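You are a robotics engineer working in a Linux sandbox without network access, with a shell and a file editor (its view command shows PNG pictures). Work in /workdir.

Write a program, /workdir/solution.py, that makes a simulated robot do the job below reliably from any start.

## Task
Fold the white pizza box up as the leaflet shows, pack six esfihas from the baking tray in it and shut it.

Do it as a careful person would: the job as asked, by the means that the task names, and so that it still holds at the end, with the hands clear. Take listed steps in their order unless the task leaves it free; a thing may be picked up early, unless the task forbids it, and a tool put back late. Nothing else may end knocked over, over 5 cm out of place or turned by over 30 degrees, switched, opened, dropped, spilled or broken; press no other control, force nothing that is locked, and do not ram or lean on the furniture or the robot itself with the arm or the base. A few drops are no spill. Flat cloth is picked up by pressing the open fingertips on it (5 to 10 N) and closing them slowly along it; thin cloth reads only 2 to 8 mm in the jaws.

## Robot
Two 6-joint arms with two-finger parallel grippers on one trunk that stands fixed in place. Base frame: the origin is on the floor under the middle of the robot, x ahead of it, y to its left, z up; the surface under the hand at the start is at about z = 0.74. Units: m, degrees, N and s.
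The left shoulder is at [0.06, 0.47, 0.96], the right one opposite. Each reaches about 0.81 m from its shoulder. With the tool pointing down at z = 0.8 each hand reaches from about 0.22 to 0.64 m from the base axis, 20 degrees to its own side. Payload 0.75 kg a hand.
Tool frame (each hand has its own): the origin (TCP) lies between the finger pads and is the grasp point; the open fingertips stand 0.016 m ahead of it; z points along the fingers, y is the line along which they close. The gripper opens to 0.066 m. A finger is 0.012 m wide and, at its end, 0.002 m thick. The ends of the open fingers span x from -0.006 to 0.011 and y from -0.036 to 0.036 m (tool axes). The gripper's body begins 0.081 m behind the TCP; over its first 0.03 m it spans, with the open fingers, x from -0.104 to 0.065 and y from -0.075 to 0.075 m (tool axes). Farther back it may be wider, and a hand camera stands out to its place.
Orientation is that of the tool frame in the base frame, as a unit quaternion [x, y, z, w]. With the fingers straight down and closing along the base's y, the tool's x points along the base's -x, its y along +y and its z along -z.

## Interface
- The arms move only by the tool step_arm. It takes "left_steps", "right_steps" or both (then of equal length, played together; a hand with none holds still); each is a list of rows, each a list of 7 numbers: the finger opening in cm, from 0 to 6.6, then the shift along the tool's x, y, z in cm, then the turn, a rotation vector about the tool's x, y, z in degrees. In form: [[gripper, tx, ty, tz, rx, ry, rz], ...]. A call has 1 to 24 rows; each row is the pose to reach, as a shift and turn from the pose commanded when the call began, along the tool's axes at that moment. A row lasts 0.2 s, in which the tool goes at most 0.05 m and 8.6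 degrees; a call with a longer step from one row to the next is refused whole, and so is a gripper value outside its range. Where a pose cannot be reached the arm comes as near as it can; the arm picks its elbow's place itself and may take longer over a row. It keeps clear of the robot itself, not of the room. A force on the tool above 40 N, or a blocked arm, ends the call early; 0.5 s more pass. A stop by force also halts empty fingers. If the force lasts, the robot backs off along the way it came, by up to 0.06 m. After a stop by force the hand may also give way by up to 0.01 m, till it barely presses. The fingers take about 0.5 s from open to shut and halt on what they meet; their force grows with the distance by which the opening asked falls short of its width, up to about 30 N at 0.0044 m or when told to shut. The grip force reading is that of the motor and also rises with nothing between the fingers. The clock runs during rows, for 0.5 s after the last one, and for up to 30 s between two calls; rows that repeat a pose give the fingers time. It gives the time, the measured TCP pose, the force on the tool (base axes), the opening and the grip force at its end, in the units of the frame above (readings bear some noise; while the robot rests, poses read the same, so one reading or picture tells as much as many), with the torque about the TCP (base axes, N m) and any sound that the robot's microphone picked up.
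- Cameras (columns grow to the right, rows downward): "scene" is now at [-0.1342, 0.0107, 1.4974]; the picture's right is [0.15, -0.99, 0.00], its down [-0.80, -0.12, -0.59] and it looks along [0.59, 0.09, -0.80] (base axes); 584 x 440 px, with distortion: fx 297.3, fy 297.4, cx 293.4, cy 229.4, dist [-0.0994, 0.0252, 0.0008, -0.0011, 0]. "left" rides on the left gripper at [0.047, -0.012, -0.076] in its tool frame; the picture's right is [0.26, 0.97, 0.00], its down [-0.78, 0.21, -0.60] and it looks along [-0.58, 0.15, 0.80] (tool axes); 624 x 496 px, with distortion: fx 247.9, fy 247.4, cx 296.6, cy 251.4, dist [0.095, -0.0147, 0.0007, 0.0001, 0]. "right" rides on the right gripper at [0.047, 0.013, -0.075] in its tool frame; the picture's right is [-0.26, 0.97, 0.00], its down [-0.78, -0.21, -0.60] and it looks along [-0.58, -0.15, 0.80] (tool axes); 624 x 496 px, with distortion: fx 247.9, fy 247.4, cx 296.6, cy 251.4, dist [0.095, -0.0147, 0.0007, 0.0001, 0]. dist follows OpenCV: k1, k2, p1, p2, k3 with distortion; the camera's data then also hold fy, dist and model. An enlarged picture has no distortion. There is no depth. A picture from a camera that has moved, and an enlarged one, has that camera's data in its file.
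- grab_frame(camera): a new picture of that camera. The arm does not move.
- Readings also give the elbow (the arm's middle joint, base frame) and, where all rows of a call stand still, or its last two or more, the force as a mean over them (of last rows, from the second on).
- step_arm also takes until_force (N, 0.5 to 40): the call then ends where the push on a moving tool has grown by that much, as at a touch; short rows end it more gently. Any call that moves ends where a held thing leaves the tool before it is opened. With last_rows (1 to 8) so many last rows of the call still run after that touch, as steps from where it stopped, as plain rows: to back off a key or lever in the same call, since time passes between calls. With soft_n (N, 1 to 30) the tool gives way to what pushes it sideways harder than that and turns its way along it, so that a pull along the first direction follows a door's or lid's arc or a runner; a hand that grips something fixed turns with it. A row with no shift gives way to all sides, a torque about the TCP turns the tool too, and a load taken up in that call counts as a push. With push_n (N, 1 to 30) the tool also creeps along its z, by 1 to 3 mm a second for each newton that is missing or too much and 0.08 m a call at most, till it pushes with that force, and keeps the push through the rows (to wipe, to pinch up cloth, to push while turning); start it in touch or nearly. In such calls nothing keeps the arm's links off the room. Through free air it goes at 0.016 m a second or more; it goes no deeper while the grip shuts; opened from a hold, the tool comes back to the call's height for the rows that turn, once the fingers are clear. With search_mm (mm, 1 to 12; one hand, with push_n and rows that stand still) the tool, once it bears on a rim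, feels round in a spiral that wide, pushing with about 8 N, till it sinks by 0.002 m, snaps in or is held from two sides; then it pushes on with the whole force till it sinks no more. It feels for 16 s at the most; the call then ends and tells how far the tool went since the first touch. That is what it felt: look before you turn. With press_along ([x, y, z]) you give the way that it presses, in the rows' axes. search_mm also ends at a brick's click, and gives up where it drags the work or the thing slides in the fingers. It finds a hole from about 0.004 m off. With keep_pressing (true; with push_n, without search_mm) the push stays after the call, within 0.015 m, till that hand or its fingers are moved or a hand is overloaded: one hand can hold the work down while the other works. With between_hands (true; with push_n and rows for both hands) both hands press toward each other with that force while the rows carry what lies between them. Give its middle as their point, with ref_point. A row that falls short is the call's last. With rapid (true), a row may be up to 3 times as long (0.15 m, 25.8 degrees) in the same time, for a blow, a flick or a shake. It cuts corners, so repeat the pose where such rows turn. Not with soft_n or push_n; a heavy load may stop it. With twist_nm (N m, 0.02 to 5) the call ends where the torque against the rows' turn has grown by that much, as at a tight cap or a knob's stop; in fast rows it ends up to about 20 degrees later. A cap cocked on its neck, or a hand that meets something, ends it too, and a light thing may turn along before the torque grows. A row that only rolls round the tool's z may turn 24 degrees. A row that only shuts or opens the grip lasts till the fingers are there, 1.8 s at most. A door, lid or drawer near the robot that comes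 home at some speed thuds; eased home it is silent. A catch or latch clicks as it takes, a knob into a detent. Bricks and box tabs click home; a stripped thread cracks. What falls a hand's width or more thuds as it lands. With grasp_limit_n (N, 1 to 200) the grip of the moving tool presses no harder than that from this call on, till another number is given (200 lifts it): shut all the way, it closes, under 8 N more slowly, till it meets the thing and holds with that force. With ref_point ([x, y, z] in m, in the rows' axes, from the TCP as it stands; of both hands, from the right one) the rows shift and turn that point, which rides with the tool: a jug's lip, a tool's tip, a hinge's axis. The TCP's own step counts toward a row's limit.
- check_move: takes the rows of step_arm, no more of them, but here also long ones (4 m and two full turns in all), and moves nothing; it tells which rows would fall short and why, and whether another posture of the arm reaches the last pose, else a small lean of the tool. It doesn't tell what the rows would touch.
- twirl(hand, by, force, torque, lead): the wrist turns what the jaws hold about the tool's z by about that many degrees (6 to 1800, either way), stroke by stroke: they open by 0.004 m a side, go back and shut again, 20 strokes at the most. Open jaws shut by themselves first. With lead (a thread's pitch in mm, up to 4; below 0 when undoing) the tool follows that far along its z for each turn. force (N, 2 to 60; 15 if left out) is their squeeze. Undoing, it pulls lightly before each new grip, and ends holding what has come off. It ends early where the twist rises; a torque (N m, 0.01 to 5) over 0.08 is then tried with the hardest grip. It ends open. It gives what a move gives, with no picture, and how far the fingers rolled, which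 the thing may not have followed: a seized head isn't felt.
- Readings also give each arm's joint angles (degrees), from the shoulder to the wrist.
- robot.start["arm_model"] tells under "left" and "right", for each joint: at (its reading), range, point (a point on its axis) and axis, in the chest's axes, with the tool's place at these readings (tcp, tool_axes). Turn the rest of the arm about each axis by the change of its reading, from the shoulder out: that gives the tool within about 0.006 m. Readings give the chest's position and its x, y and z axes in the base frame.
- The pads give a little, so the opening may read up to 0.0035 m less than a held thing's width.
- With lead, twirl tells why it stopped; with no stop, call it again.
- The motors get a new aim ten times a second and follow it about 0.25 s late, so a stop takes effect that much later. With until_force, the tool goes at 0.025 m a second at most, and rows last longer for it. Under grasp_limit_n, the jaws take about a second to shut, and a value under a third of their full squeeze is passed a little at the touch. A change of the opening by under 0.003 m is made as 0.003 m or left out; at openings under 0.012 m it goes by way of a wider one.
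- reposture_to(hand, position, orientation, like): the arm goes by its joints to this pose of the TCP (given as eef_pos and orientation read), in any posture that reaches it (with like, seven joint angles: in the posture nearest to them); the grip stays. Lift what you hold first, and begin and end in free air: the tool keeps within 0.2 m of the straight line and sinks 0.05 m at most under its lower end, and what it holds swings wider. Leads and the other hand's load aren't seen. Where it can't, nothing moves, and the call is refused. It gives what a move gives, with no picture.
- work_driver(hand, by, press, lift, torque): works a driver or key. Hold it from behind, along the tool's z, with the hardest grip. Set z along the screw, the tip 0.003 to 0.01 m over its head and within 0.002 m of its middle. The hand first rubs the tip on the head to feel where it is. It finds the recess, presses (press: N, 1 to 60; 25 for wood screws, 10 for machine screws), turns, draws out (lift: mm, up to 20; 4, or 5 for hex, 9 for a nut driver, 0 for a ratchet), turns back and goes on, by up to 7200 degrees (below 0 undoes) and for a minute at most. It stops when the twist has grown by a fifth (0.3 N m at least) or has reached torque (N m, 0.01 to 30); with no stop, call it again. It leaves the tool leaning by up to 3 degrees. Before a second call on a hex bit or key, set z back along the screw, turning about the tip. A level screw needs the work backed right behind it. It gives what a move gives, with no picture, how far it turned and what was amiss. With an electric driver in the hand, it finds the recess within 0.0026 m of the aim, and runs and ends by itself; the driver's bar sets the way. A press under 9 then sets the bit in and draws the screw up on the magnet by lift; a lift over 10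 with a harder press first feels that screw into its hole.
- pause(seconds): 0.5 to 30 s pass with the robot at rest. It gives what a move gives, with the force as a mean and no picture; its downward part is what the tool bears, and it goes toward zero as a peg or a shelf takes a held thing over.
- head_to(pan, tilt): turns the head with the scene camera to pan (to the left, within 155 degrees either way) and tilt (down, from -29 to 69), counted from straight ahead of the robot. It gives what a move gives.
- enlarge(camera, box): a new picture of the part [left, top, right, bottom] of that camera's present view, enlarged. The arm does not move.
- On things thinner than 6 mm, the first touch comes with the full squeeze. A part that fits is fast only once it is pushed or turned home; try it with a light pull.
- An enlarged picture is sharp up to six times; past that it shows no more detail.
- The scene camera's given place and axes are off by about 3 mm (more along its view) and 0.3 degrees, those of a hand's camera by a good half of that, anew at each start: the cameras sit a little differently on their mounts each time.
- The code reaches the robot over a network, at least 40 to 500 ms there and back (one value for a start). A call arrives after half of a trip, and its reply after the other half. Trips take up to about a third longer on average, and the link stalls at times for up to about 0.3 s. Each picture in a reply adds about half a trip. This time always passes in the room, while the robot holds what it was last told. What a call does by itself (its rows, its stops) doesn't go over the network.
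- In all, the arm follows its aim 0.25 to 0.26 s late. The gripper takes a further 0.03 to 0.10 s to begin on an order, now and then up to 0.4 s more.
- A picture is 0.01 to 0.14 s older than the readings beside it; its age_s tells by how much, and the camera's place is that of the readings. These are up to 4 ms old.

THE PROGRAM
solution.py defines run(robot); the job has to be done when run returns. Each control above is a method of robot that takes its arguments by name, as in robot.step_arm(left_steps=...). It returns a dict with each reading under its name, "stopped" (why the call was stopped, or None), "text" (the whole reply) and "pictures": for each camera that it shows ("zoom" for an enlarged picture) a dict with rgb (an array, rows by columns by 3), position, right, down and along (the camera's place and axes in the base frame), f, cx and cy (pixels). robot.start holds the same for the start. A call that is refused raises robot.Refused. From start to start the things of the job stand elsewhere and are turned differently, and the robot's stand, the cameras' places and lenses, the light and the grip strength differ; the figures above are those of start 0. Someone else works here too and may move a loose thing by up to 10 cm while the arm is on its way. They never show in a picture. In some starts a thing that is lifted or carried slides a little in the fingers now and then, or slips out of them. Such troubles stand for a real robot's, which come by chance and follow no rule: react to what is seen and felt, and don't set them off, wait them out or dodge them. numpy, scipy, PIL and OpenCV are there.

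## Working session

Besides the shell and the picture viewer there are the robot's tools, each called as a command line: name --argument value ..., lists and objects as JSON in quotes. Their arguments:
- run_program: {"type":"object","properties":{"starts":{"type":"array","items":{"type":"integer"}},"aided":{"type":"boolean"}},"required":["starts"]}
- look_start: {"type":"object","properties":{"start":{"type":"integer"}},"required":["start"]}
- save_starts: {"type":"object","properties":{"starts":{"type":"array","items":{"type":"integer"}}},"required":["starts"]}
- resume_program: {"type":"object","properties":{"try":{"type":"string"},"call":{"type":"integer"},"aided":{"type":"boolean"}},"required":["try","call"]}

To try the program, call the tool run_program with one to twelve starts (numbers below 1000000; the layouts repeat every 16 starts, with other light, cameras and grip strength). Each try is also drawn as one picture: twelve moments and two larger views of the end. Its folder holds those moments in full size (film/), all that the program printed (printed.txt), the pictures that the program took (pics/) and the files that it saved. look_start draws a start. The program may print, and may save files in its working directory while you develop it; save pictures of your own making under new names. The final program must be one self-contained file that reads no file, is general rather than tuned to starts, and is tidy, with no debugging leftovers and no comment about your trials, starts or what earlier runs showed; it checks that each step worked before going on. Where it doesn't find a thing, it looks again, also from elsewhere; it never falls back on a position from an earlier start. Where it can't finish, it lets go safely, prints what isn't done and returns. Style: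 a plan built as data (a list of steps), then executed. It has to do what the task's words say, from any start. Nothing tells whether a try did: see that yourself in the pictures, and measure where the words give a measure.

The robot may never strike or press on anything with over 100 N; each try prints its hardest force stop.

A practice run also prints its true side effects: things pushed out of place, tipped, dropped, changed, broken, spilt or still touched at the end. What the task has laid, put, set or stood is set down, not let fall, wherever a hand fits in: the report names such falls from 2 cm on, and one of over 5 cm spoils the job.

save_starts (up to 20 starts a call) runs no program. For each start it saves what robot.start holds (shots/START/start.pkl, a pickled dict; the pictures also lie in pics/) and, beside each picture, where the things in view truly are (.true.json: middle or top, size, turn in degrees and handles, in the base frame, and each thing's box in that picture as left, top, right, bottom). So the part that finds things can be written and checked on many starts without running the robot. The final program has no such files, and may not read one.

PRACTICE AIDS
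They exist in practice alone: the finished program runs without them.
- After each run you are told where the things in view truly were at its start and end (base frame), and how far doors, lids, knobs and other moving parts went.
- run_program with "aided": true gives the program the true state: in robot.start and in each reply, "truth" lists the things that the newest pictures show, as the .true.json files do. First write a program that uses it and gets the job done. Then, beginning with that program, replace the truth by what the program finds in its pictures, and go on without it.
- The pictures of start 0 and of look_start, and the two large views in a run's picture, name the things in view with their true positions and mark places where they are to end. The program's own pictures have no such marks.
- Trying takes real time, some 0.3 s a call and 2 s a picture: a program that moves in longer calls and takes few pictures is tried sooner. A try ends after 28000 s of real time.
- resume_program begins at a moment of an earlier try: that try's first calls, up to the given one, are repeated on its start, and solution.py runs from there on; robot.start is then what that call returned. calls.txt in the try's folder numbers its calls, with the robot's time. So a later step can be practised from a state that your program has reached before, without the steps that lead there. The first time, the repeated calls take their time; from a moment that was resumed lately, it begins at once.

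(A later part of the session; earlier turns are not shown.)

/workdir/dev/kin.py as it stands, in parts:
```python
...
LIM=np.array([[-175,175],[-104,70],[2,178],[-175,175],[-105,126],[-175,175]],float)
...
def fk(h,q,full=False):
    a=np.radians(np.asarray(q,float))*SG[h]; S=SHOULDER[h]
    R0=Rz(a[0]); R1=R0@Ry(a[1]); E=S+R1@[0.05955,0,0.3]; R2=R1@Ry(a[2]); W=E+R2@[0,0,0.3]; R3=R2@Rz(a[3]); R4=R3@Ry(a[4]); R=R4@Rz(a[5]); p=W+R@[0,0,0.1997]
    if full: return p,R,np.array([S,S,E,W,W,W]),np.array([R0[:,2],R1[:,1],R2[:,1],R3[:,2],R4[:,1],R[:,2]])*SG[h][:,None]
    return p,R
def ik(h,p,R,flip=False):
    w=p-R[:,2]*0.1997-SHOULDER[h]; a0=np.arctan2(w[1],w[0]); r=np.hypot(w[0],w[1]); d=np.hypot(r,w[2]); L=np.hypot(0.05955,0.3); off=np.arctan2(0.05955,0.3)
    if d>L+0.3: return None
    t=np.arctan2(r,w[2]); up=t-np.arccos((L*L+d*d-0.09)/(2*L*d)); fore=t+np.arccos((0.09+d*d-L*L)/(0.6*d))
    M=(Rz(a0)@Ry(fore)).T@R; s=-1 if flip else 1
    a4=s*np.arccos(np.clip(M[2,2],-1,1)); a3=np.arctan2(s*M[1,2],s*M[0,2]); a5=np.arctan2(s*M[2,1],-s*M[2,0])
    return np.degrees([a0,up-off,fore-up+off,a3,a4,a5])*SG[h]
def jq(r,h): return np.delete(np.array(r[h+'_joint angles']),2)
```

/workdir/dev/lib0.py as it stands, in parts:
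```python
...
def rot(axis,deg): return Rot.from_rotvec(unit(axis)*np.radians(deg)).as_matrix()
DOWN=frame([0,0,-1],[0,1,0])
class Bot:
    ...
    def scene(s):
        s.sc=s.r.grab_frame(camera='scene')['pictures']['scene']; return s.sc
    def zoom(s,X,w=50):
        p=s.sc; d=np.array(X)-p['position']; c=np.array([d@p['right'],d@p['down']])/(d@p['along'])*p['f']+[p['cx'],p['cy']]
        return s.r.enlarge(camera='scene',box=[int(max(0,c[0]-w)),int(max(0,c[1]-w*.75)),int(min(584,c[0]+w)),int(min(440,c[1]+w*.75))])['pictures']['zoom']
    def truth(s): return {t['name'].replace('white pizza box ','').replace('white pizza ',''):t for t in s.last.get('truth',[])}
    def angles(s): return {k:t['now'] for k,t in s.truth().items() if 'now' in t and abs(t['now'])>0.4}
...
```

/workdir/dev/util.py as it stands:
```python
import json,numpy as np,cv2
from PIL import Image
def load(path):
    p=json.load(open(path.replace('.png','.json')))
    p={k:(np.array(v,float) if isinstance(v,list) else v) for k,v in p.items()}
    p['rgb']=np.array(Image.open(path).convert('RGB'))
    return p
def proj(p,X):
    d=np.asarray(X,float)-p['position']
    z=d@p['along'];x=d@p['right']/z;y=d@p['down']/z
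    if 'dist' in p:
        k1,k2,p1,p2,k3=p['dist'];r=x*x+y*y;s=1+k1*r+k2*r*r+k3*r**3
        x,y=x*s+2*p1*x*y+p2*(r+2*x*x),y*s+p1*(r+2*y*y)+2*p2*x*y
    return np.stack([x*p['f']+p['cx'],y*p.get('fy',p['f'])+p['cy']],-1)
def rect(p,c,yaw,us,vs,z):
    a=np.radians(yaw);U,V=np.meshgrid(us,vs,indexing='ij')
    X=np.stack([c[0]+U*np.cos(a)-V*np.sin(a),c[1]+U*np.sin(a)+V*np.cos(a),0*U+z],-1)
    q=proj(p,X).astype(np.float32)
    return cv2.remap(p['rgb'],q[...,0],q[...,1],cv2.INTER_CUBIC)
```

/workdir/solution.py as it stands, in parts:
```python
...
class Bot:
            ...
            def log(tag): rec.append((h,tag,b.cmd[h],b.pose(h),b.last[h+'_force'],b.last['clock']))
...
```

```bash
cd /workdir/dev; cat > tips.py <<'E'
from util import *
exec(open('lib0.py').read())
rec,T,am=pickle.load(open('../runs/004_start6/rec.pkl','rb'))
out=[]
for i in (1,12):
    h,r,p,cmd=rec[i]; pr=np.array(r[h+'_eef_pos']); Rr=Rot.from_quat(r[h+'_orientation']).as_matrix()
    print(h,Rr.T@(p['position']-pr),Rr.T@p['along'])
    row=[]
    for s in(-1,1):
        xs=np.arange(30,-30,-1/8)/1000; zs=np.arange(-30,25,1/8)/1000; X,Z=np.meshgrid(xs,zs,indexing='ij')
        W=np.stack([X,0*X+s*0.033,Z],-1)@Rr.T+pr; q=proj(p,W).astype(np.float32); im=cv2.remap(p['rgb'],q[...,0],q[...,1],cv2.INTER_CUBIC); im=(255*(im/255)**0.5).astype(np.uint8)
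        for x in range(-20,21,10): cv2.line(im,(0,(30-x)*8),(440,(30-x)*8),(0,255,0) if x else (255,0,0),1)
        for z in (-20,-10,0,10,16): cv2.line(im,((z+30)*8,0),((z+30)*8,480),(0,255,0) if z else (255,0,0),1)
        row.append(im)
    out+=row
Image.fromarray(np.hstack(out)).save('/tmp/a.png')
E
python3 tips.py
```

```text
left [ 0.04717286 -0.01301071 -0.07538503] [-0.57708024  0.15157127  0.80244427]
right [ 0.04714789  0.01395164 -0.07492575] [-0.57576249 -0.15435507  0.80286559]
```

View /tmp/a.png

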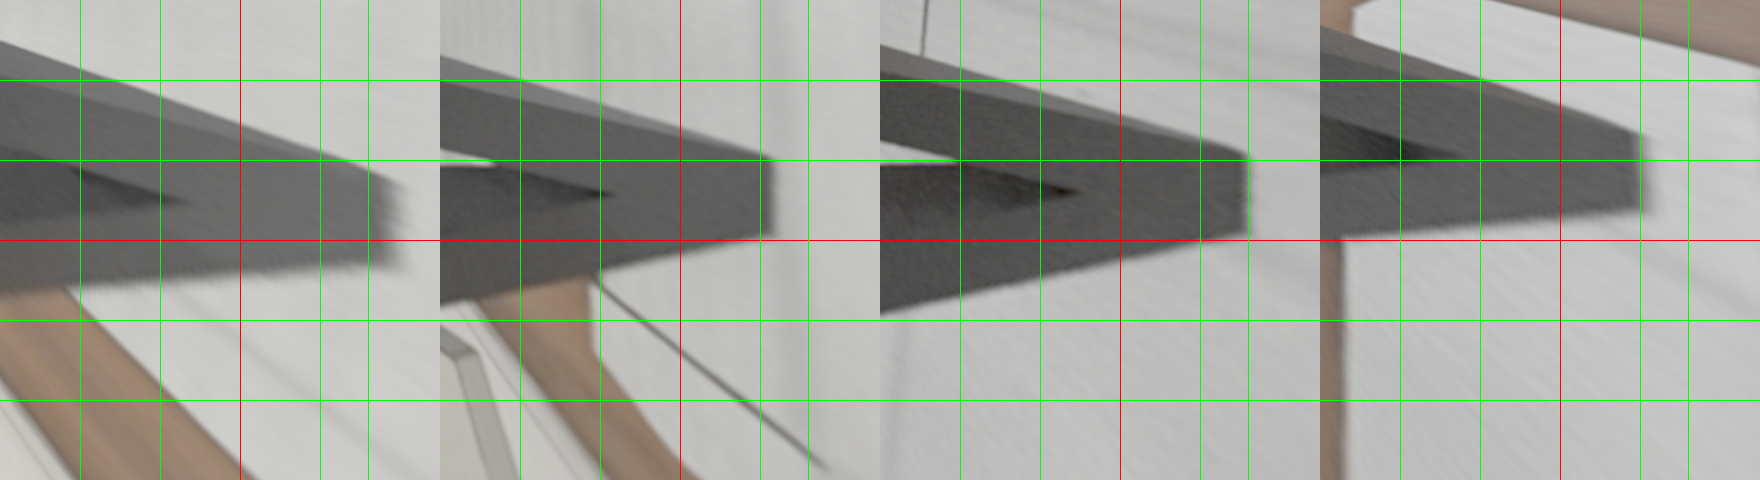

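```bash
cd /workdir/dev; cat > top.py <<'E'
from util import *
ims=[]
for i in range(16):
    p=load(f'../shots/{i}/pics/000_scene.png')
    im=np.ascontiguousarray(rect(p,[0,0],0,np.arange(0.95,0.1,-0.003),np.arange(0.85,-0.6,-0.003),0.74))
    im=(255*(im/255)**0.7).astype(np.uint8)
    for x in np.arange(0.2,0.9,0.1): cv2.line(im,(0,int((0.95-x)/0.003)),(8,int((0.95-x)/0.003)),(255,255,0),1)
    for y in (0.47,-0.47): cv2.circle(im,(int((0.85-y)/0.003),int((0.95-0.06)/0.003)),200,(0,255,0),1)
    cv2.putText(im,str(i),(10,20),0,0.7,(255,255,0),2)
    ims.append(im)
Image.fromarray(np.vstack([np.hstack(ims[i:i+4]) for i in range(0,16,4)])).save('/tmp/a.png')
p=load('../shots/0/pics/000_scene.png')
im=rect(p,[0,0],0,np.arange(0.3,0.0,-0.001),np.array([-0.2,0,0.2]),0.833)
for j in range(3): print(0.3-0.001*np.argmin(np.diff(im[:,j,0].astype(float))))
E
python3 top.py
```

```text
0.18
0.181
0.19799999999999998
```

View /tmp/a.png

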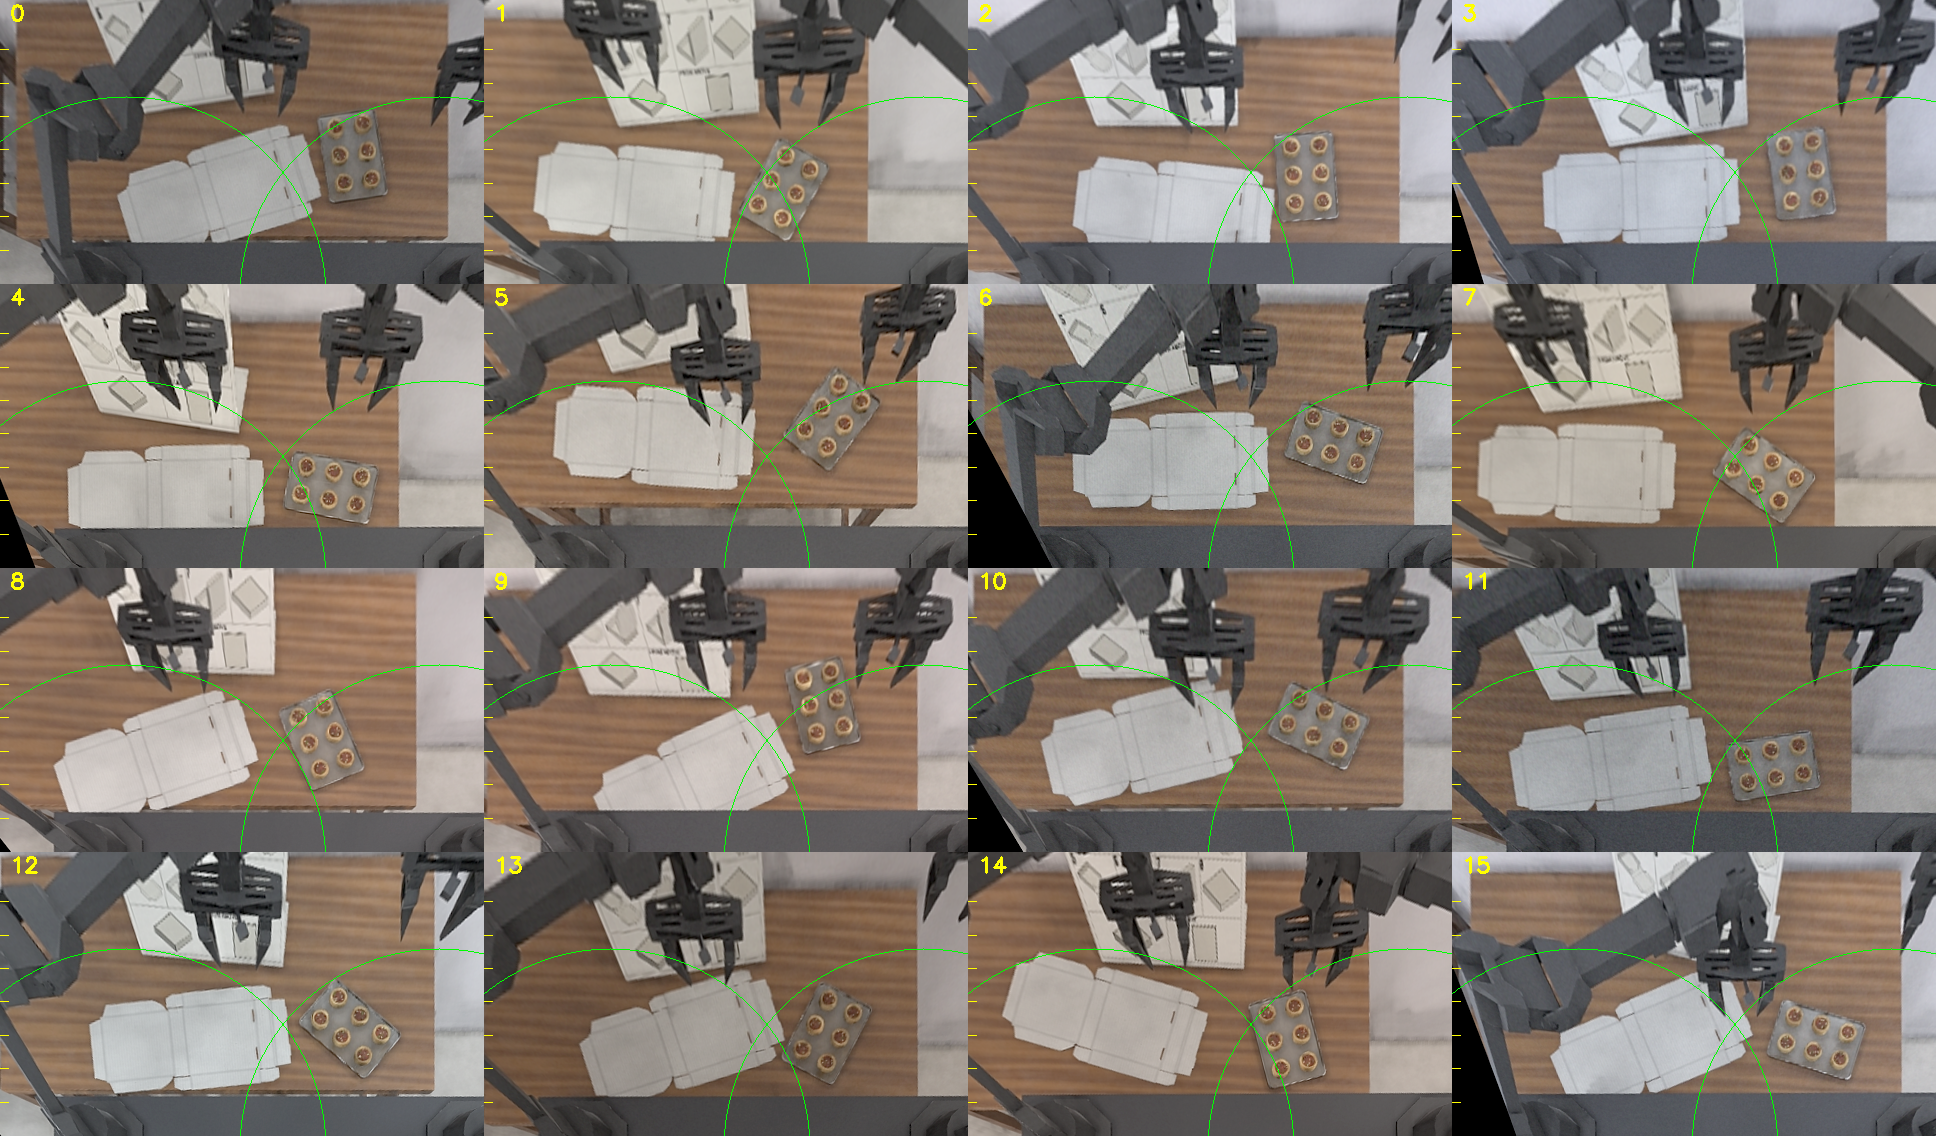

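```bash
cd /workdir/dev
cat > ctl.py <<'E'
TIP=np.array([0.003,0,0.016])
KP=np.array([55,120,185,70,35,10.])
def lever(h,q):
    p,R,O,A=fk(h,q,True); E=O[2];W=O[3];S=O[0]
    pts=[(S+(E-S)*0.65,0.8,1),((E+W)/2,0.95,2),(W+R[:,2]*0.09,0.75,5)]
    return np.array([sum(m*9.81*np.cross(c-O[j],[0,0,-1])@A[j] for c,m,k in pts if j<=k) for j in range(6)])
def sagfr(h,q):
    g=lever(h,q)
    return g*[0,.155,.145,.5,.8,0],np.array([.33,.1,.43,.12,.13,.3])+np.abs(g)*[0,.08,0,0,.07,0]
def rv(R): return np.degrees(Rot.from_matrix(R).as_rotvec())
class Arm:
    def __init__(s,bot,h,err):
        s.b=bot; s.h=h; s.err=np.array(err,float); s.qc=s.q(); s.grip=bot.last[h+'_gripper_width']; s.dir=np.zeros(6); s.bias=np.zeros(6); s.goal=s.pose()
    def q(s):
        r=s.b.last; q0=jq(r,s.h); q=ik(s.h,np.array(r[s.h+'_eef_pos']),Rot.from_quat(r[s.h+'_orientation']).as_matrix(),q0[4]<0)
        return q if q is not None and np.abs(q-q0).max()<0.5 else q0
    def true(s,q):
        p,R=fk(s.h,q+s.err[:6]); return p+R@(s.err[6:9]/1000+TIP)+s.err[9:12]/1000,R
    def pose(s): return s.true(s.q())
    def solve(s,p,R):
        q=ik(s.h,p-R@(s.err[6:9]/1000+TIP)-s.err[9:12]/1000,R)
        if q is None: raise ValueError('reach %s'%p)
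        q=q-s.err[:6]
        if (q<LIM[:,0]+2).any() or (q>LIM[:,1]-2).any() or q[2]<18: raise ValueError('limit %s %s'%(p,q))
        return q
    def jump(s,p,R):
        p=np.array(p,float); q=s.solve(p,R); q=q-sagfr(s.h,q)[0]; pc,Rc=fk(s.h,q)
        s.b.last=s.b.r.reposture_to(hand=s.h,position=pc.tolist(),orientation=Rot.from_matrix(Rc).as_quat().tolist(),like=np.insert(q,2,0).tolist()); s.qc=q; s.goal=(p,R)
    def send(s,Q,G,**k):
        rows=[];q0=s.qc;g0=s.grip
        for q,g in zip(Q,G):
            (p0,R0),(p1,R1)=fk(s.h,q0),fk(s.h,q); n=int(max(1,np.ceil(np.linalg.norm(p1-p0)/0.047),np.ceil(np.linalg.norm(rv(R0.T@R1))/8.2)))
            rows+=[(q0+(q-q0)*i/n,g0+(g-g0)*i/n) for i in range(1,n+1)]; q0,g0=q,g
        for i in range(0,len(rows),24):
            p0,R0=fk(s.h,s.qc); out=[]
            for q,g in rows[i:i+24]:
                p,R=fk(s.h,q); out.append([float(np.clip(g*100,0,6.6))]+(R0.T@(p-p0)*100).tolist()+rv(R0.T@R).tolist())
            s.b.last=s.b.r.step_arm(**{s.h+'_steps':out},**k); s.qc,s.grip=q,g
            s.b.log.append((s.h,s.qc,s.q(),s.b.last[s.h+'_force'],s.b.last[s.h+'_moment']))
            ex={k:v for k,v in s.b.last.items() if ('short' in k or 'sound' in k or 'heard' in k or 'mic' in k)}
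            if ex: print(ex)
            if s.b.last['stopped']: print('STOP',s.b.last['stopped']); s.qc=s.q()-sagfr(s.h,s.q())[0]; break
    def path(s,way,force=(0,0,0),step=0.012,turn=5,start=None,**k):
        """way: (p,R[,grip]) waypoints of the fingertips' middle."""
        p0,R0=start or s.goal; g0=s.grip; D=[];G=[]
        for w in way:
            p,R=np.array(w[0],float),w[1]; g=w[2] if len(w)>2 else g0; r=rv(R0.T@R); n=int(max(1,np.ceil(np.linalg.norm(p-p0)/step),np.ceil(np.linalg.norm(r)/turn)))
            for i in range(1,n+1): D.append(s.solve(p0+(p-p0)*i/n,R0@Rot.from_rotvec(np.radians(r)*i/n).as_matrix())); G.append(g0+(g-g0)*i/n)
            p0,R0,g0=p,R,g
        s.goal=(p0,R0); Q=[]; prev=s.q(); first=True
        for q in D:
            sag,f=sagfr(s.h,q); p,R,O,A=fk(s.h,q,True); push=np.degrees(np.cross(p+R@TIP-O,force)*A).sum(1)/KP
            d=np.clip((q-prev)/0.08,-1,1); s.dir=np.clip(s.dir+2*d,-1,1)
            if first: Q.append(prev-sag+0.8*f*s.dir+push); G.insert(0,s.grip); first=False
            Q.append(q-sag+f*s.dir+push); prev=q
        s.send(Q,G,**k)
    def move(s,p,R=None,grip=None,**k): s.path([(p,s.goal[1] if R is None else R,s.grip if grip is None else grip)],**k)
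    def settle(s,tol=0.001,n=3):
        for i in range(n):
            p,R=s.pose()
            if np.linalg.norm(p-s.goal[0])<tol: break
            q=s.solve(*s.goal); e=q-s.q(); sag,f=sagfr(s.h,q); d=np.sign(e)*(np.abs(e)>0.05)
            qc=np.where(d==0,s.qc,np.where(d*s.dir>0.9,s.qc+e,q-sag+f*d)); s.dir=np.where(d==0,s.dir,d); s.send([qc],[s.grip])
    def fingers(s,g): s.send([s.qc],[g])
    def show(s,tag=''):
        p,R=s.pose(); b=s.b.truth().get('box',{}); L=s.b.last
        print(tag,s.h[0],np.round(s.b.loc(p),1),'e',np.round((p-s.goal[0])*1000,1),np.round(rv(R@s.goal[1].T),1),'F',L[s.h+'_force'],'g',round(L[s.h+'_gripper_width']*1000,1),L[s.h+'_gripper_force'],s.b.angles(),b.get('centre'),b.get('yaw'),b.get('tilt') or '')
ERR6={'left':[0.6,0.5,0.1,-2.3,1.,4.4,-2.,-1.5,0.1,4.7,-1.9,-1.1],'right':[0.5,0.2,0.,-1.5,1.5,-2.1,-4.,0.3,0.8,7.,3.4,-1.4]}
ERR6['left'][6:9]=[-1.0,-1.5,0.1]; ERR6['right'][6:9]=[-1.5,-0.9,-1.5]
class Cell(Bot):
    def __init__(s,robot,state=None):
        Bot.__init__(s,robot); s.L=Arm(s,'left',ERR6['left']); s.R=Arm(s,'right',ERR6['right']); s.sync(); s.sc=None
    def sync(s):
        T=s.truth()['box']; s.c=np.array(T['centre'][:2]+[0.74]); s.B=rot([0,0,1],T['yaw'])
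    def W(s,u,v,z): return s.c+s.B@np.array([u,v,z])/1000
    def loc(s,p): return s.B.T@(p-s.c)*1000
    def look(s,u,v,z,w=40):
        if s.sc is None: s.scene()
        return s.zoom(s.W(u,v,z),w)
    def cam(s,h): return s.r.grab_frame(camera=h)['pictures'][h]
    def done(s): pickle.dump(s.log,open('log.pkl','wb'))
E
cat > e3.py <<'E'
def run(robot):
    b=Cell(robot); L=b.L
    R0=b.B@rot([0,0,1],-90)@DOWN      # y axis along +u
    def pose(lean,g,ua=85,za=3):
        R=b.B@rot([0,1,0],-lean)@rot([0,0,1],-90)@DOWN
        return b.W(ua,20,za)+R[:,1]*g/2,R,g
    p,R,g=pose(-2.6,0.066)
    L.jump(p+[0,0,0.1],R); L.show('jump')
    L.move(p+[0,0,0.02]); L.show('above'); L.settle(); L.show('settled')
    for z in (10,6,3,0,-3): L.move(p+[0,0,z/1000]); L.show('z%d'%z)
    F=(0,0,-4)
    L.move(p,force=F); L.show('press'); b.cam('left')
    L.path([pose(-2.6,0.056)],force=F); L.show('close'); b.cam('left')
    for lean,g in ((3,.053),(10,.050),(20,.047),(30,.044),(40,.041)):
        L.path([pose(lean,g,88)],force=F); L.show('lean%d'%lean)
    b.cam('left'); b.look(100,20,20)
    L.fingers(0.066); L.show('open')
    L.move(L.goal[0]+[0,0,0.08]); L.show('up')
    b.done()
E
cat lib0.py kin.py ctl.py e3.py > ../solution.py
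cat > last.sh <<'E'
#!/bin/bash
# usage: last.sh [n pics]  -> montage of last run's pictures in /tmp/a.png
d=$(ls -d /workdir/runs/* | tail -1)
python3 - $d "$@" <<'P'
import sys,glob
from PIL import Image,ImageDraw
d=sys.argv[1]; f=[x for x in sorted(glob.glob(d+'/pics/*.png')) if '/000_' not in x and 'scene' not in x]
a=sys.argv[2:]
if a and ':' in a[0]: f=eval('f[%s]'%a[0])
elif a: f=[x for x in f if any(x.split('/')[-1].startswith(k.zfill(3)+'_') for k in a)]
n=len(f); c=1 if n==1 else 2 if n in(2,4) else 3 if n<=9 else 4; w=520 if c==3 else 600 if c<3 else 420; h=int(w*0.78)
W=Image.new('RGB',(w*c,h*((n+c-1)//c)))
for i,x in enumerate(f):
    im=Image.open(x).convert('RGB').resize((w,h),Image.LANCZOS).point(lambda v:255*(v/255)**0.8); ImageDraw.Draw(im).text((4,4),x.split('/')[-1][:-4],fill=(255,255,0)); W.paste(im,((i%c)*w,(i//c)*h))
W.save('/tmp/a.png')
P
E
chmod +x last.sh
```

```text
(no output)
```

run_program --starts '[6]' --aided true

```text
start 6: the program ran to its end; ended at 30 s after 24 calls; force stops 0; side effects: none; picture: runs/006_start6/film.png
truly, at the start (base frame, m): white pizza box middle [0.413, 0.142, 0.741], turned 1.0 degrees; esfiha middle [0.474, -0.345, 0.753], turned 1.0 degrees; white pizza box inside top [0.412, 0.144, 0.743], turned 1.0 degrees; esfiha middle [0.397, -0.318, 0.753], turned 51.0 degrees; esfiha middle [0.502, -0.268, 0.753], turned -99.0 degrees; esfiha middle [0.452, -0.163, 0.753], turned -149.0 degrees; esfiha middle [0.424, -0.24, 0.753], turned -49.0 degrees; esfiha middle [0.529, -0.19, 0.753], turned 161.0 degrees; white pizza box front wall middle [0.415, 0.014, 0.741], turned to -0.0 degrees (shut 90.0, open 0.0); white pizza box left front ear middle [0.292, 0.01, 0.741],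 turned to 0.0 degrees (shut 90.0, open 0.0); white pizza box wall top middle [0.416, -0.011, 0.741], turned to 0.0 degrees (shut 90.0, open 0.0); white pizza box inner wall middle [0.416, -0.035, 0.741], turned to 0.0 degrees (shut 90.0, open 0.0); white pizza box left side middle [0.289, 0.14, 0.741], turned to 0.0 degrees (shut 90.0, open 0.0); white pizza box right front ear middle [0.538, 0.014, 0.741], turned to 0.0 degrees (shut 90.0, open 0.0); white pizza box right side middle [0.536, 0.145, 0.741], turned to 0.0 degrees (shut 90.0, open 0.0); baking tray middle [0.463, -0.254, 0.744], turned 161.0 degrees
truly, at the end (base frame, m): white pizza box middle [0.407, 0.143, 0.742], turned 1.0 degrees; esfiha middle [0.474, -0.345, 0.753], turned 1.0 degrees; white pizza box inside top [0.407, 0.145, 0.743], turned 1.0 degrees; esfiha middle [0.397, -0.318, 0.753], turned 51.0 degrees; esfiha middle [0.502, -0.268, 0.753], turned -99.0 degrees; esfiha middle [0.452, -0.163, 0.753], turned -149.0 degrees; esfiha middle [0.424, -0.24, 0.753], turned -49.0 degrees; esfiha middle [0.529, -0.19, 0.753], turned 161.0 degrees; white pizza box right side middle [0.53, 0.144, 0.742], turned to 1.2 degrees (shut 90.0, open 0.0); white pizza box right back ear middle [0.528, 0.272, 0.742], turned to 0.0 degrees (shut 90.0, open 0.0); white pizza box back wall middle [0.406, 0.271, 0.742], turned to 0.0 degrees (shut 90.0, open 0.0); white pizza box right front ear middle [0.531, 0.014, 0.742], turned to 0.0 degrees (shut 90.0, open 0.0); leaflet middle [0.702, 0.259, 0.873], turned -76.0 degrees; white pizza box front wall middle [0.408, 0.015, 0.742], turned to 0.0 degrees (shut 90.0, open 0.0); white pizza box wall top middle [0.408, -0.01, 0.742], turned to -0.0 degrees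 (shut 90.0, open 0.0); white pizza box inner wall middle [0.409, -0.034, 0.742], turned to -0.0 degrees (shut 90.0, open 0.0)
truly, parts that move: white pizza box front wall turns from 90 (shut) to 0 (open) degrees: -0 at the start, -0 to -0 on the way, 0 at the end; white pizza box left front ear turns from 90 (shut) to 0 (open) degrees: 0 at the start, 0 to 0 on the way, 0 at the end; white pizza box wall top turns from 90 (shut) to 0 (open) degrees: 0 at the start, 0 to 0 on the way, -0 at the end; white pizza box inner wall turns from 90 (shut) to 0 (open) degrees: 0 at the start, 0 to 0 on the way, -0 at the end; white pizza box left side turns from 90 (shut) to 0 (open) degrees: 0 at the start, 0 to 0 on the way, -0 at the end; white pizza box right front ear turns from 90 (shut) to 0 (open) degrees: 0 at the start, 0 to 0 on the way, 0 at the end; white pizza box right side turns from 90 (shut) to 0 (open) degrees: 0 at the start, 0 to 1.2 on the way, 1.2 at the end; white pizza box right back ear turns from 90 (shut) to 0 (open) degrees: 0 at the start, 0 to 0 on the way, 0 at the end
jump l [118.3  17.5 110.3] e [ 0.4 -2.5  8.8] [-0.3 -0.7  0.2] F [-4.8, 2.8, 0.9] g 66.0 0.0 {} [0.413, 0.142, 0.741] 1.0 
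above l [115.3  23.1  18.2] e [-2.7  3.  -3.3] [ 0.4  0.8 -0.3] F [-9.7, 5.7, 1.4] g 66.0 0.1 {} [0.413, 0.142, 0.741] 1.0 
settled l [119.5  19.3  20.8] e [ 1.5 -0.7 -0.7] [-0.2 -0.1 -0.4] F [-2.0, 1.4, 1.4] g 66.0 0.2 {} [0.413, 0.142, 0.741] 1.0 
z10 l [119.3  20.4  11.4] e [ 1.3  0.5 -0.1] [ 0.1 -0.1  0.1] F [0.8, -0.2, 2.4] g 66.0 0.1 {} [0.413, 0.142, 0.741] 1.0 
z6 l [118.2  20.8   6.4] e [ 0.2  0.8 -1.1] [0.1 0.1 0.2] F [-0.8, 1.3, 2.7] g 66.0 0.0 {} [0.413, 0.142, 0.741] 1.0 
z3 l [117.1  21.4   2.4] e [-0.9  1.4 -2.1] [0.3 0.4 0.1] F [-1.9, 2.0, 2.4] g 66.0 0.0 {} [0.413, 0.142, 0.741] 1.0 
z0 l [ 1.168e+02  2.110e+01 -1.000e-01] e [-1.1  1.1 -1.6] [0.3 0.4 0.1] F [-3.3, 2.1, 2.1] g 66.0 0.1 {} [0.413, 0.142, 0.741] 1.0 
z-3 l [117.5  20.1  -2. ] e [-0.5  0.1 -0.5] [-0.  0.  0.] F [0.9, 1.0, 2.6] g 66.0 0.1 {} [0.413, 0.142, 0.741] 1.0 
press l [115.5  21.2  -2.3] e [-2.5  1.2 -3.8] [0.3 0.5 0. ] F [0.0, 0.2, -1.8] g 66.0 0.1 {} [0.413, 0.142, 0.741] 1.0 
close l [113.1  22.2  -3.2] e [ 0.1  2.2 -5. ] [0.4 0.1 0.2] F [11.1, -5.8, 0.2] g 55.8 0.1 {} [0.411, 0.143, 0.741] 1.0 
lean3 l [112.5  22.3  -0.7] e [-2.   2.2 -5.1] [0.1 0.7 0. ] F [10.0, -6.4, -0.2] g 52.8 0.0 {'right side': 1.2} [0.411, 0.143, 0.741] 1.0 
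lean10 l [111.   22.3   2.4] e [-1.7  2.3 -4.9] [0.6 1.  0.4] F [7.5, -4.4, 0.3] g 49.5 0.0 {'right side': 1.2} [0.411, 0.143, 0.741] 1.0 
lean20 l [107.8  21.7   6.4] e [-2.3  1.7 -4.6] [0.2 0.3 0.2] F [7.5, -4.8, -0.8] g 45.9 0.0 {'right side': 1.2} [0.411, 0.143, 0.741] 1.0 
lean30 l [105.4  21.9  10.2] e [-1.7  1.9 -3.8] [-0.1  0.7  0.5] F [6.6, -3.9, 0.5] g 45.9 0.0 {'right side': 1.2} [0.411, 0.143, 0.741] 1.0 
lean40 l [101.8  21.7  12.4] e [-1.9  1.7 -3.8] [0.3 0.4 0.2] F [2.7, -3.7, 1.7] g 42.2 0.1 {'right side': 1.2} [0.411, 0.143, 0.741] 1.0 
open l [106.1  20.9  20.2] e [2.3 0.9 4.1] [ 0.2 -0.7 -0.1] F [0.6, -0.1, 5.6] g 65.3 0.0 {'right side': 1.2} [0.407, 0.143, 0.741] 1.0 
up l [103.5  20.7  95.7] e [-0.2  0.7 -0.5] [0.1 0.  0.2] F [0.6, 0.3, -3.7] g 66.0 0.0 {'right side': 1.2} [0.407, 0.143, 0.742] 1.0
```

```bash
cd /workdir/dev; ./last.sh
```

```text
(no output)
```

View /tmp/a.png

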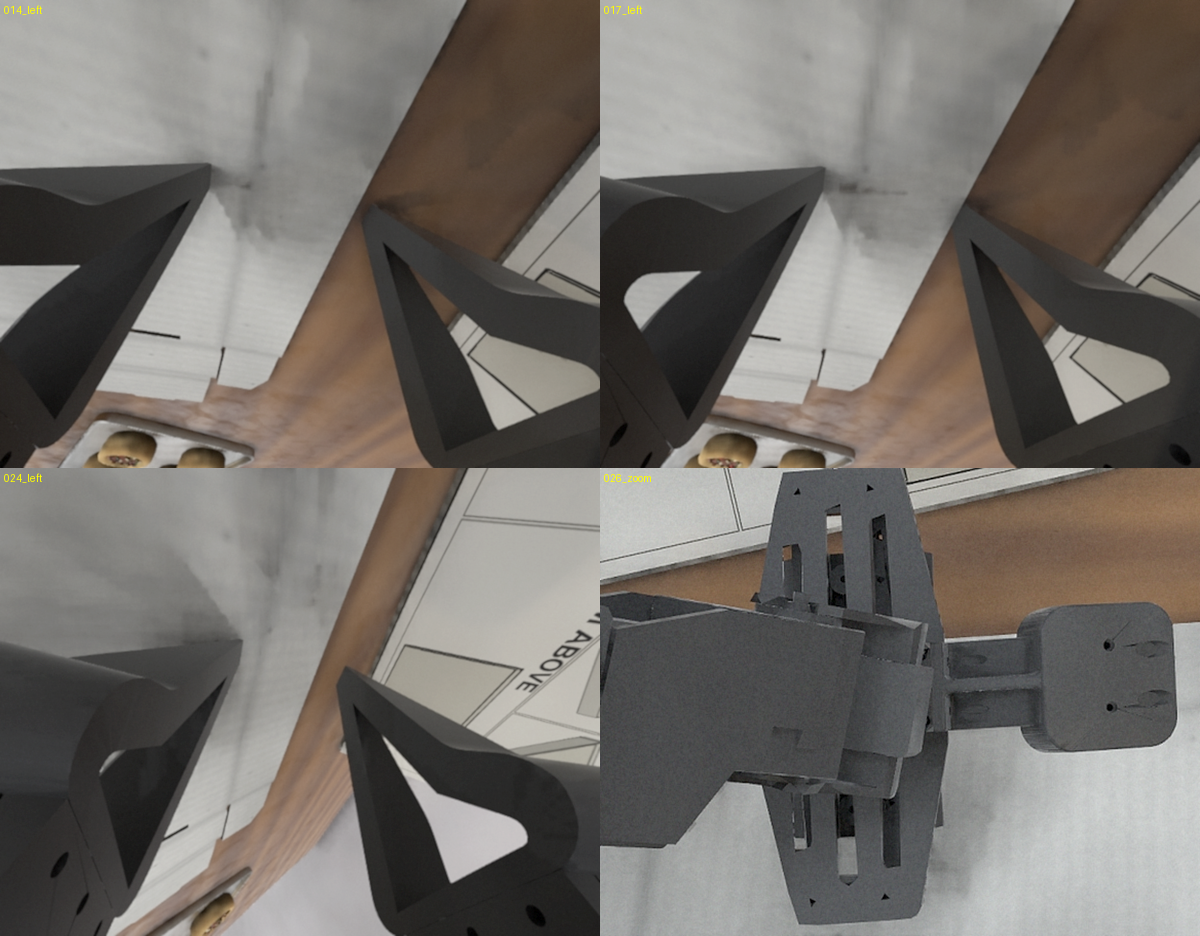

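```bash
cd /workdir/dev; cat > an3.py <<'E'
for f in('lib0.py','kin.py','ctl.py'): exec(open(f).read())
np.set_printoptions(precision=2,suppress=True,linewidth=200)
rec,T,am=pickle.load(open('../runs/004_start6/rec.pkl','rb'))
log=pickle.load(open('../runs/006_start6/log.pkl','rb'))
for i in (0,1,2,3,4,5,11,12,13,14,15,16):
    h,r,p,cmd=rec[i]; log.append((h,ik(h,*cmd),ik(h,np.array(r[h+'_eef_pos']),Rot.from_quat(r[h+'_orientation']).as_matrix()),r[h+'_force'],r[h+'_moment']))
E=[];Tq=[]
for h,qc,q,F,M in log:
    p,R,O,A=fk(h,q,True); Tq.append(((np.cross(p-O,F)+M)*A).sum(1)); E.append(np.radians(q-qc-sagfr(h,q)[0]))
E=np.array(E);Tq=np.array(Tq)
for j in range(6):
    x=np.polyfit(E[:,j],Tq[:,j],1); print(j,x,np.std(Tq[:,j]-np.polyval(x,E[:,j])).round(3),Tq[:,j].std().round(3))
E
python3 an3.py
cat > tips2.py <<'E'
from util import *
exec(open('lib0.py').read())
from scipy.ndimage import map_coordinates,gaussian_filter
out=[]
for h in('left','right'):
  for sgn in(-1,1):
    acc=[]
    for i in range(16):
        s=pickle.load(open(f'../shots/{i}/start.pkl','rb')); p=s['pictures'][h]; pr=np.array(s[h+'_eef_pos']); Rr=Rot.from_quat(s[h+'_orientation']).as_matrix()
        if sgn<0: print(h,np.round(Rr.T@(p['position']-pr)*1000,1),np.round(Rr.T@p['along'],3),p['f'],p['cx'],p['cy'],s[h+'_gripper_width'])
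        xs=np.arange(30,-30,-1/8)/1000; zs=np.arange(-30,25,1/8)/1000; X,Z=np.meshgrid(xs,zs,indexing='ij')
        W=np.stack([X,0*X+sgn*0.033,Z],-1)@Rr.T+pr; q=proj(p,W).astype(np.float32); im=cv2.remap(p['rgb'],q[...,0],q[...,1],cv2.INTER_CUBIC)
        acc.append(im.max(2)<60)
    im=np.dstack([255-255*np.mean(acc,0)]*3).astype(np.uint8)
    for x in range(-20,21,10): cv2.line(im,(0,(30-x)*8),(440,(30-x)*8),(0,255,0) if x else (255,0,0),1)
    for z in (-20,-10,0,10,16): cv2.line(im,((z+30)*8,0),((z+30)*8,480),(0,255,0) if z else (255,0,0),1)
    out.append(im)
Image.fromarray(np.hstack(out)).save('/tmp/a.png')
E
python3 tips2.py | sed -n '1,5p;17,20p'
```

```text
0 [34.14  0.04] 0.305 0.345
1 [ 0.13 -0.28] 1.298 1.298
2 [167.56   0.36] 1.5 2.182
3 [ 4.48 -0.07] 0.16 0.163
4 [32.27 -0.04] 1.447 1.458
5 [4.78 0.01] 0.052 0.061
left [ 46.9 -12.5 -75.5] [-0.575  0.152  0.804] 247.9 296.6 251.4 0.066
left [ 46.8 -12.5 -75.4] [-0.577  0.154  0.802] 247.9 296.6 251.4 0.0659
left [ 46.7 -12.  -75.3] [-0.578  0.152  0.802] 247.9 296.6 251.4 0.066
left [ 47.6 -12.2 -75.4] [-0.577  0.152  0.802] 247.9 296.6 251.4 0.066
left [ 47.6 -12.3 -75.3] [-0.577  0.152  0.803] 247.9 296.6 251.4 0.066
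right [ 47.8  11.2 -74.8] [-0.576 -0.153  0.803] 247.9 296.6 251.4 0.066
right [ 46.1  11.9 -74.8] [-0.577 -0.153  0.802] 247.9 296.6 251.4 0.0659
right [ 45.8  12.1 -74.9] [-0.577 -0.154  0.802] 247.9 296.6 251.4 0.066
right [ 47.8  13.4 -74.9] [-0.578 -0.154  0.801] 247.9 296.6 251.4 0.066
```

View /tmp/a.png

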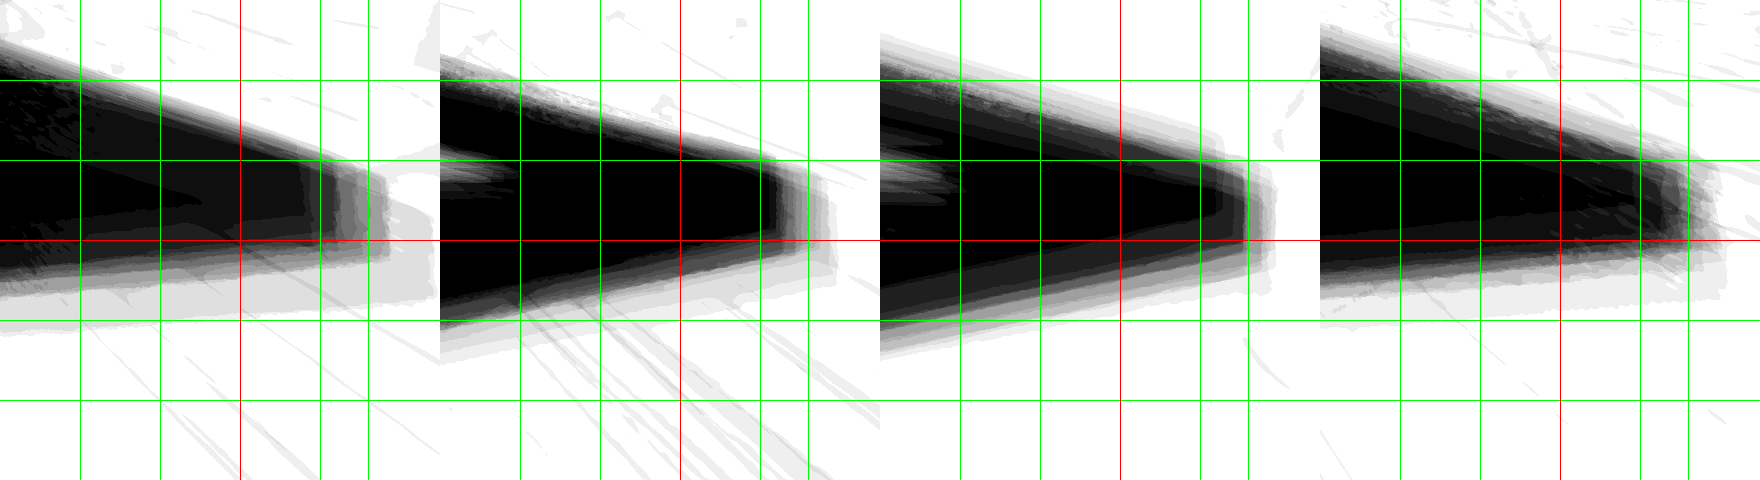

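```bash
cd /workdir/dev; python3 - <<'E'
s=open('ctl.py').read()
s=s.replace("TIP=np.array([0.003,0,0.016])","np.set_printoptions(suppress=True,linewidth=200)\nTIP=np.array([0.003,0,0.0135])")
s=s.replace("ERR6['left'][6:9]=[-1.0,-1.5,0.1]; ERR6['right'][6:9]=[-1.5,-0.9,-1.5]","ERR6['left'][6:9]=[-0.4,-0.4,-0.7]; ERR6['right'][6:9]=[-0.2,1.1,1.0]")
s=s.replace("KP=np.array([55,120,185,70,35,10.])","KP=np.array([43,230,220,70,35,10.])")
s=s.replace("    def fingers(","""    def touch(s,p,F=3,over=0.004):
        s.move(np.array(p)+[0,0,0.008]); s.settle(); s.move(np.array(p)-[0,0,over],force=(0,0,-F),step=0.004); dz=s.pose()[0][2]-p[2]; s.goal=(np.array(p)+[0,0,dz-0.001],s.goal[1]); return dz
    def fingers(""")
open('ctl.py','w').write(s)
E
cat > e3.py <<'E'
def run(robot):
    b=Cell(robot); L=b.L; dz=0
    def pose(lean,g,ua=85,za=3):
        R=b.B@rot([0,1,0],-lean)@rot([0,0,1],-90)@DOWN
        return b.W(ua,20,za+dz*1000)+R[:,1]*g/2,R,g
    p,R,g=pose(-2.6,0.066)
    L.jump(p+[0,0,0.1],R)
    dz=L.touch(p,0)-0.001; L.show('touch')
    for f in (2,4,6,8): L.move(L.goal[0],force=(0,0,-f)); L.show('press%d'%f)
    F=(0,0,-8)
    for g in (.060,.056,.053): L.path([pose(-2.6,g)],force=F); L.show('close')
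    b.cam('left')
    for lean,g in ((3,.050),(10,.047),(20,.044),(30,.041),(40,.038)):
        L.path([pose(lean,g,91)],force=F); L.show('lean%d'%lean)
    b.cam('left')
    L.fingers(0.066); L.show('open')
    L.move(L.goal[0]+[0,0,0.08]); L.show('up')
    b.done()
E
cat lib0.py kin.py ctl.py e3.py > ../solution.py
```

```text
(no output)
```

run_program --starts '[6]' --aided true

```text
start 6: the program ran to its end; ended at 28 s after 19 calls; force stops 0; side effects: none; picture: runs/007_start6/film.png
truly, at the start (base frame, m): white pizza box middle [0.413, 0.142, 0.741], turned 1.0 degrees; esfiha middle [0.474, -0.345, 0.753], turned 1.0 degrees; white pizza box inside top [0.412, 0.144, 0.743], turned 1.0 degrees; esfiha middle [0.397, -0.318, 0.753], turned 51.0 degrees; esfiha middle [0.502, -0.268, 0.753], turned -99.0 degrees; esfiha middle [0.452, -0.163, 0.753], turned -149.0 degrees; esfiha middle [0.424, -0.24, 0.753], turned -49.0 degrees; esfiha middle [0.529, -0.19, 0.753], turned 161.0 degrees; white pizza box front wall middle [0.415, 0.014, 0.741], turned to -0.0 degrees (shut 90.0, open 0.0); white pizza box left front ear middle [0.292, 0.01, 0.741], turned to 0.0 degrees (shut 90.0, open 0.0); white pizza box wall top middle [0.416, -0.011, 0.741], turned to 0.0 degrees (shut 90.0, open 0.0); white pizza box inner wall middle [0.416, -0.035, 0.741], turned to 0.0 degrees (shut 90.0, open 0.0); white pizza box left side middle [0.289, 0.14, 0.741], turned to 0.0 degrees (shut 90.0, open 0.0); white pizza box right front ear middle [0.538, 0.014, 0.741], turned to 0.0 degrees (shut 90.0, open 0.0); white pizza box right side middle [0.536, 0.145, 0.741], turned to 0.0 degrees (shut 90.0, open 0.0); baking tray middle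 [0.463, -0.254, 0.744], turned 161.0 degrees
truly, at the end (base frame, m): white pizza box middle [0.406, 0.143, 0.742], turned 0.0 degrees; esfiha middle [0.474, -0.345, 0.753], turned 1.0 degrees; white pizza box inside top [0.406, 0.145, 0.743], turned 0.0 degrees; esfiha middle [0.397, -0.318, 0.753], turned 51.0 degrees; esfiha middle [0.502, -0.268, 0.753], turned -99.0 degrees; esfiha middle [0.452, -0.163, 0.753], turned -149.0 degrees; esfiha middle [0.424, -0.24, 0.753], turned -49.0 degrees; esfiha middle [0.529, -0.19, 0.753], turned 161.0 degrees; white pizza box right side middle [0.529, 0.144, 0.742], turned to 0.6 degrees (shut 90.0, open 0.0); white pizza box right back ear middle [0.528, 0.271, 0.742], turned to 0.0 degrees (shut 90.0, open 0.0); white pizza box right front ear middle [0.529, 0.013, 0.742], turned to 0.0 degrees (shut 90.0, open 0.0); white pizza box back wall middle [0.406, 0.272, 0.742], turned to -0.0 degrees (shut 90.0, open 0.0); leaflet middle [0.702, 0.259, 0.873], turned -76.0 degrees; white pizza box front wall middle [0.406, 0.015, 0.742], turned to 0.0 degrees (shut 90.0, open 0.0); white pizza box wall top middle [0.406, -0.01, 0.742], turned to -0.0 degrees (shut 90.0, open 0.0); white pizza box inner wall middle [0.406, -0.034, 0.742], turned to -0.0 degrees (shut 90.0, open 0.0)
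truly, parts that move: white pizza box front wall turns from 90 (shut) to 0 (open) degrees: -0 at the start, -0 to -0 on the way, 0 at the end; white pizza box left front ear turns from 90 (shut) to 0 (open) degrees: 0 at the start, 0 to 0 on the way, 0 at the end; white pizza box wall top turns from 90 (shut) to 0 (open) degrees: 0 at the start, 0 to 0 on the way, -0 at the end; white pizza box inner wall turns from 90 (shut) to 0 (open) degrees: 0 at the start, 0 to 0 on the way, -0 at the end; white pizza box left side turns from 90 (shut) to 0 (open) degrees: 0 at the start, 0 to 0 on the way, 0 at the end; white pizza box right front ear turns from 90 (shut) to 0 (open) degrees: 0 at the start, 0 to 0 on the way, 0 at the end; white pizza box right side turns from 90 (shut) to 0 (open) degrees: 0 at the start, 0 to 5.6 on the way, 0.6 at the end; white pizza box right back ear turns from 90 (shut) to 0 (open) degrees: 0 at the start, 0 to 0 on the way, 0 at the end
touch l [119.1  19.9  -0.3] e [ 1.1 -0.   1. ] [-0.1 -0.  -0. ] F [-8.1, 6.4, 3.0] g 65.7 0.1 {} [0.413, 0.142, 0.741] 1.0 
press2 l [119.   19.9  -0.2] e [ 1.  -0.   1.1] [-0.1 -0.  -0. ] F [11.7, -6.6, -0.1] g 66.0 0.1 {} [0.413, 0.142, 0.741] 1.0 
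press4 l [118.8  20.3  -0.2] e [0.8 0.3 1.1] [ 0.  -0.2  0.1] F [10.8, -6.5, 0.0] g 65.7 0.1 {} [0.412, 0.142, 0.741] 1.0 
press6 l [118.7  20.2  -0.5] e [0.7 0.2 0.8] [0.1 0.  0.1] F [-7.7, 5.6, 11.1] g 65.7 0.0 {} [0.412, 0.142, 0.742] 1.0 
press8 l [118.7  20.2  -0.4] e [0.7 0.2 0.9] [0.1 0.  0.1] F [4.3, -2.4, 4.2] g 65.7 0.2 {} [0.412, 0.142, 0.742] 1.0 
close l [116.9  20.6   0.1] e [1.9 0.6 1.3] [-0.1 -0.4  0.1] F [10.6, -5.6, 4.1] g 59.4 0.1 {} [0.413, 0.142, 0.741] 1.0 
close l [115.4  20.7   0.3] e [2.4 0.7 1.4] [-0.4 -0.6  0.2] F [11.2, -4.3, 3.6] g 56.4 0.0 {} [0.413, 0.142, 0.741] 1.0 
close l [114.   21.1  -0.2] e [2.5 1.1 0.8] [-0.2 -0.3  0.4] F [-0.9, 1.5, 11.8] g 56.1 5.6 {} [0.411, 0.143, 0.741] 1.0 
lean3 l [114.5  21.2   2.7] e [-1.5  1.2  1.2] [0.2 0.6 0.2] F [7.5, -4.4, 5.9] g 52.1 4.9 {'right side': 5.6} [0.41, 0.143, 0.741] 1.0 
lean10 l [112.4  21.2   5.7] e [-1.8  1.2  1.5] [0.3 0.5 0.2] F [6.6, -3.7, 5.5] g 47.9 0.2 {'right side': 0.6} [0.409, 0.143, 0.741] 1.0 
lean20 l [109.2  21.2   9.3] e [-2.5  1.1  1.6] [0.  0.5 0.4] F [4.6, -4.1, 4.3] g 44.6 0.1 {'right side': 0.6} [0.409, 0.143, 0.741] 1.0 
lean30 l [105.5  20.5  11.9] e [-3.3  0.5  1.5] [0.5 0.5 0.4] F [1.4, -2.2, 7.6] g 40.9 0.1 {'right side': 0.6} [0.41, 0.143, 0.741] 1.0 
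lean40 l [103.   19.5  13.4] e [-2.6 -0.5  1.1] [-0.1  0.1 -0.1] F [0.6, -1.7, 7.0] g 37.0 0.0 {'right side': 0.6} [0.411, 0.143, 0.741] 1.0 
open l [108.4  18.6  23. ] e [ 2.9 -1.4 10.6] [-0.6 -0.8 -0. ] F [-0.3, 1.1, 5.5] g 64.7 0.0 {'right side': 0.6} [0.407, 0.143, 0.741] 0.0 
up l [105.2  20.   92.1] e [-0.3  0.  -0.3] [0.3 0.2 0.1] F [-0.6, -0.1, -5.0] g 66.0 0.1 {'right side': 0.6} [0.406, 0.143, 0.742] 0.0
```

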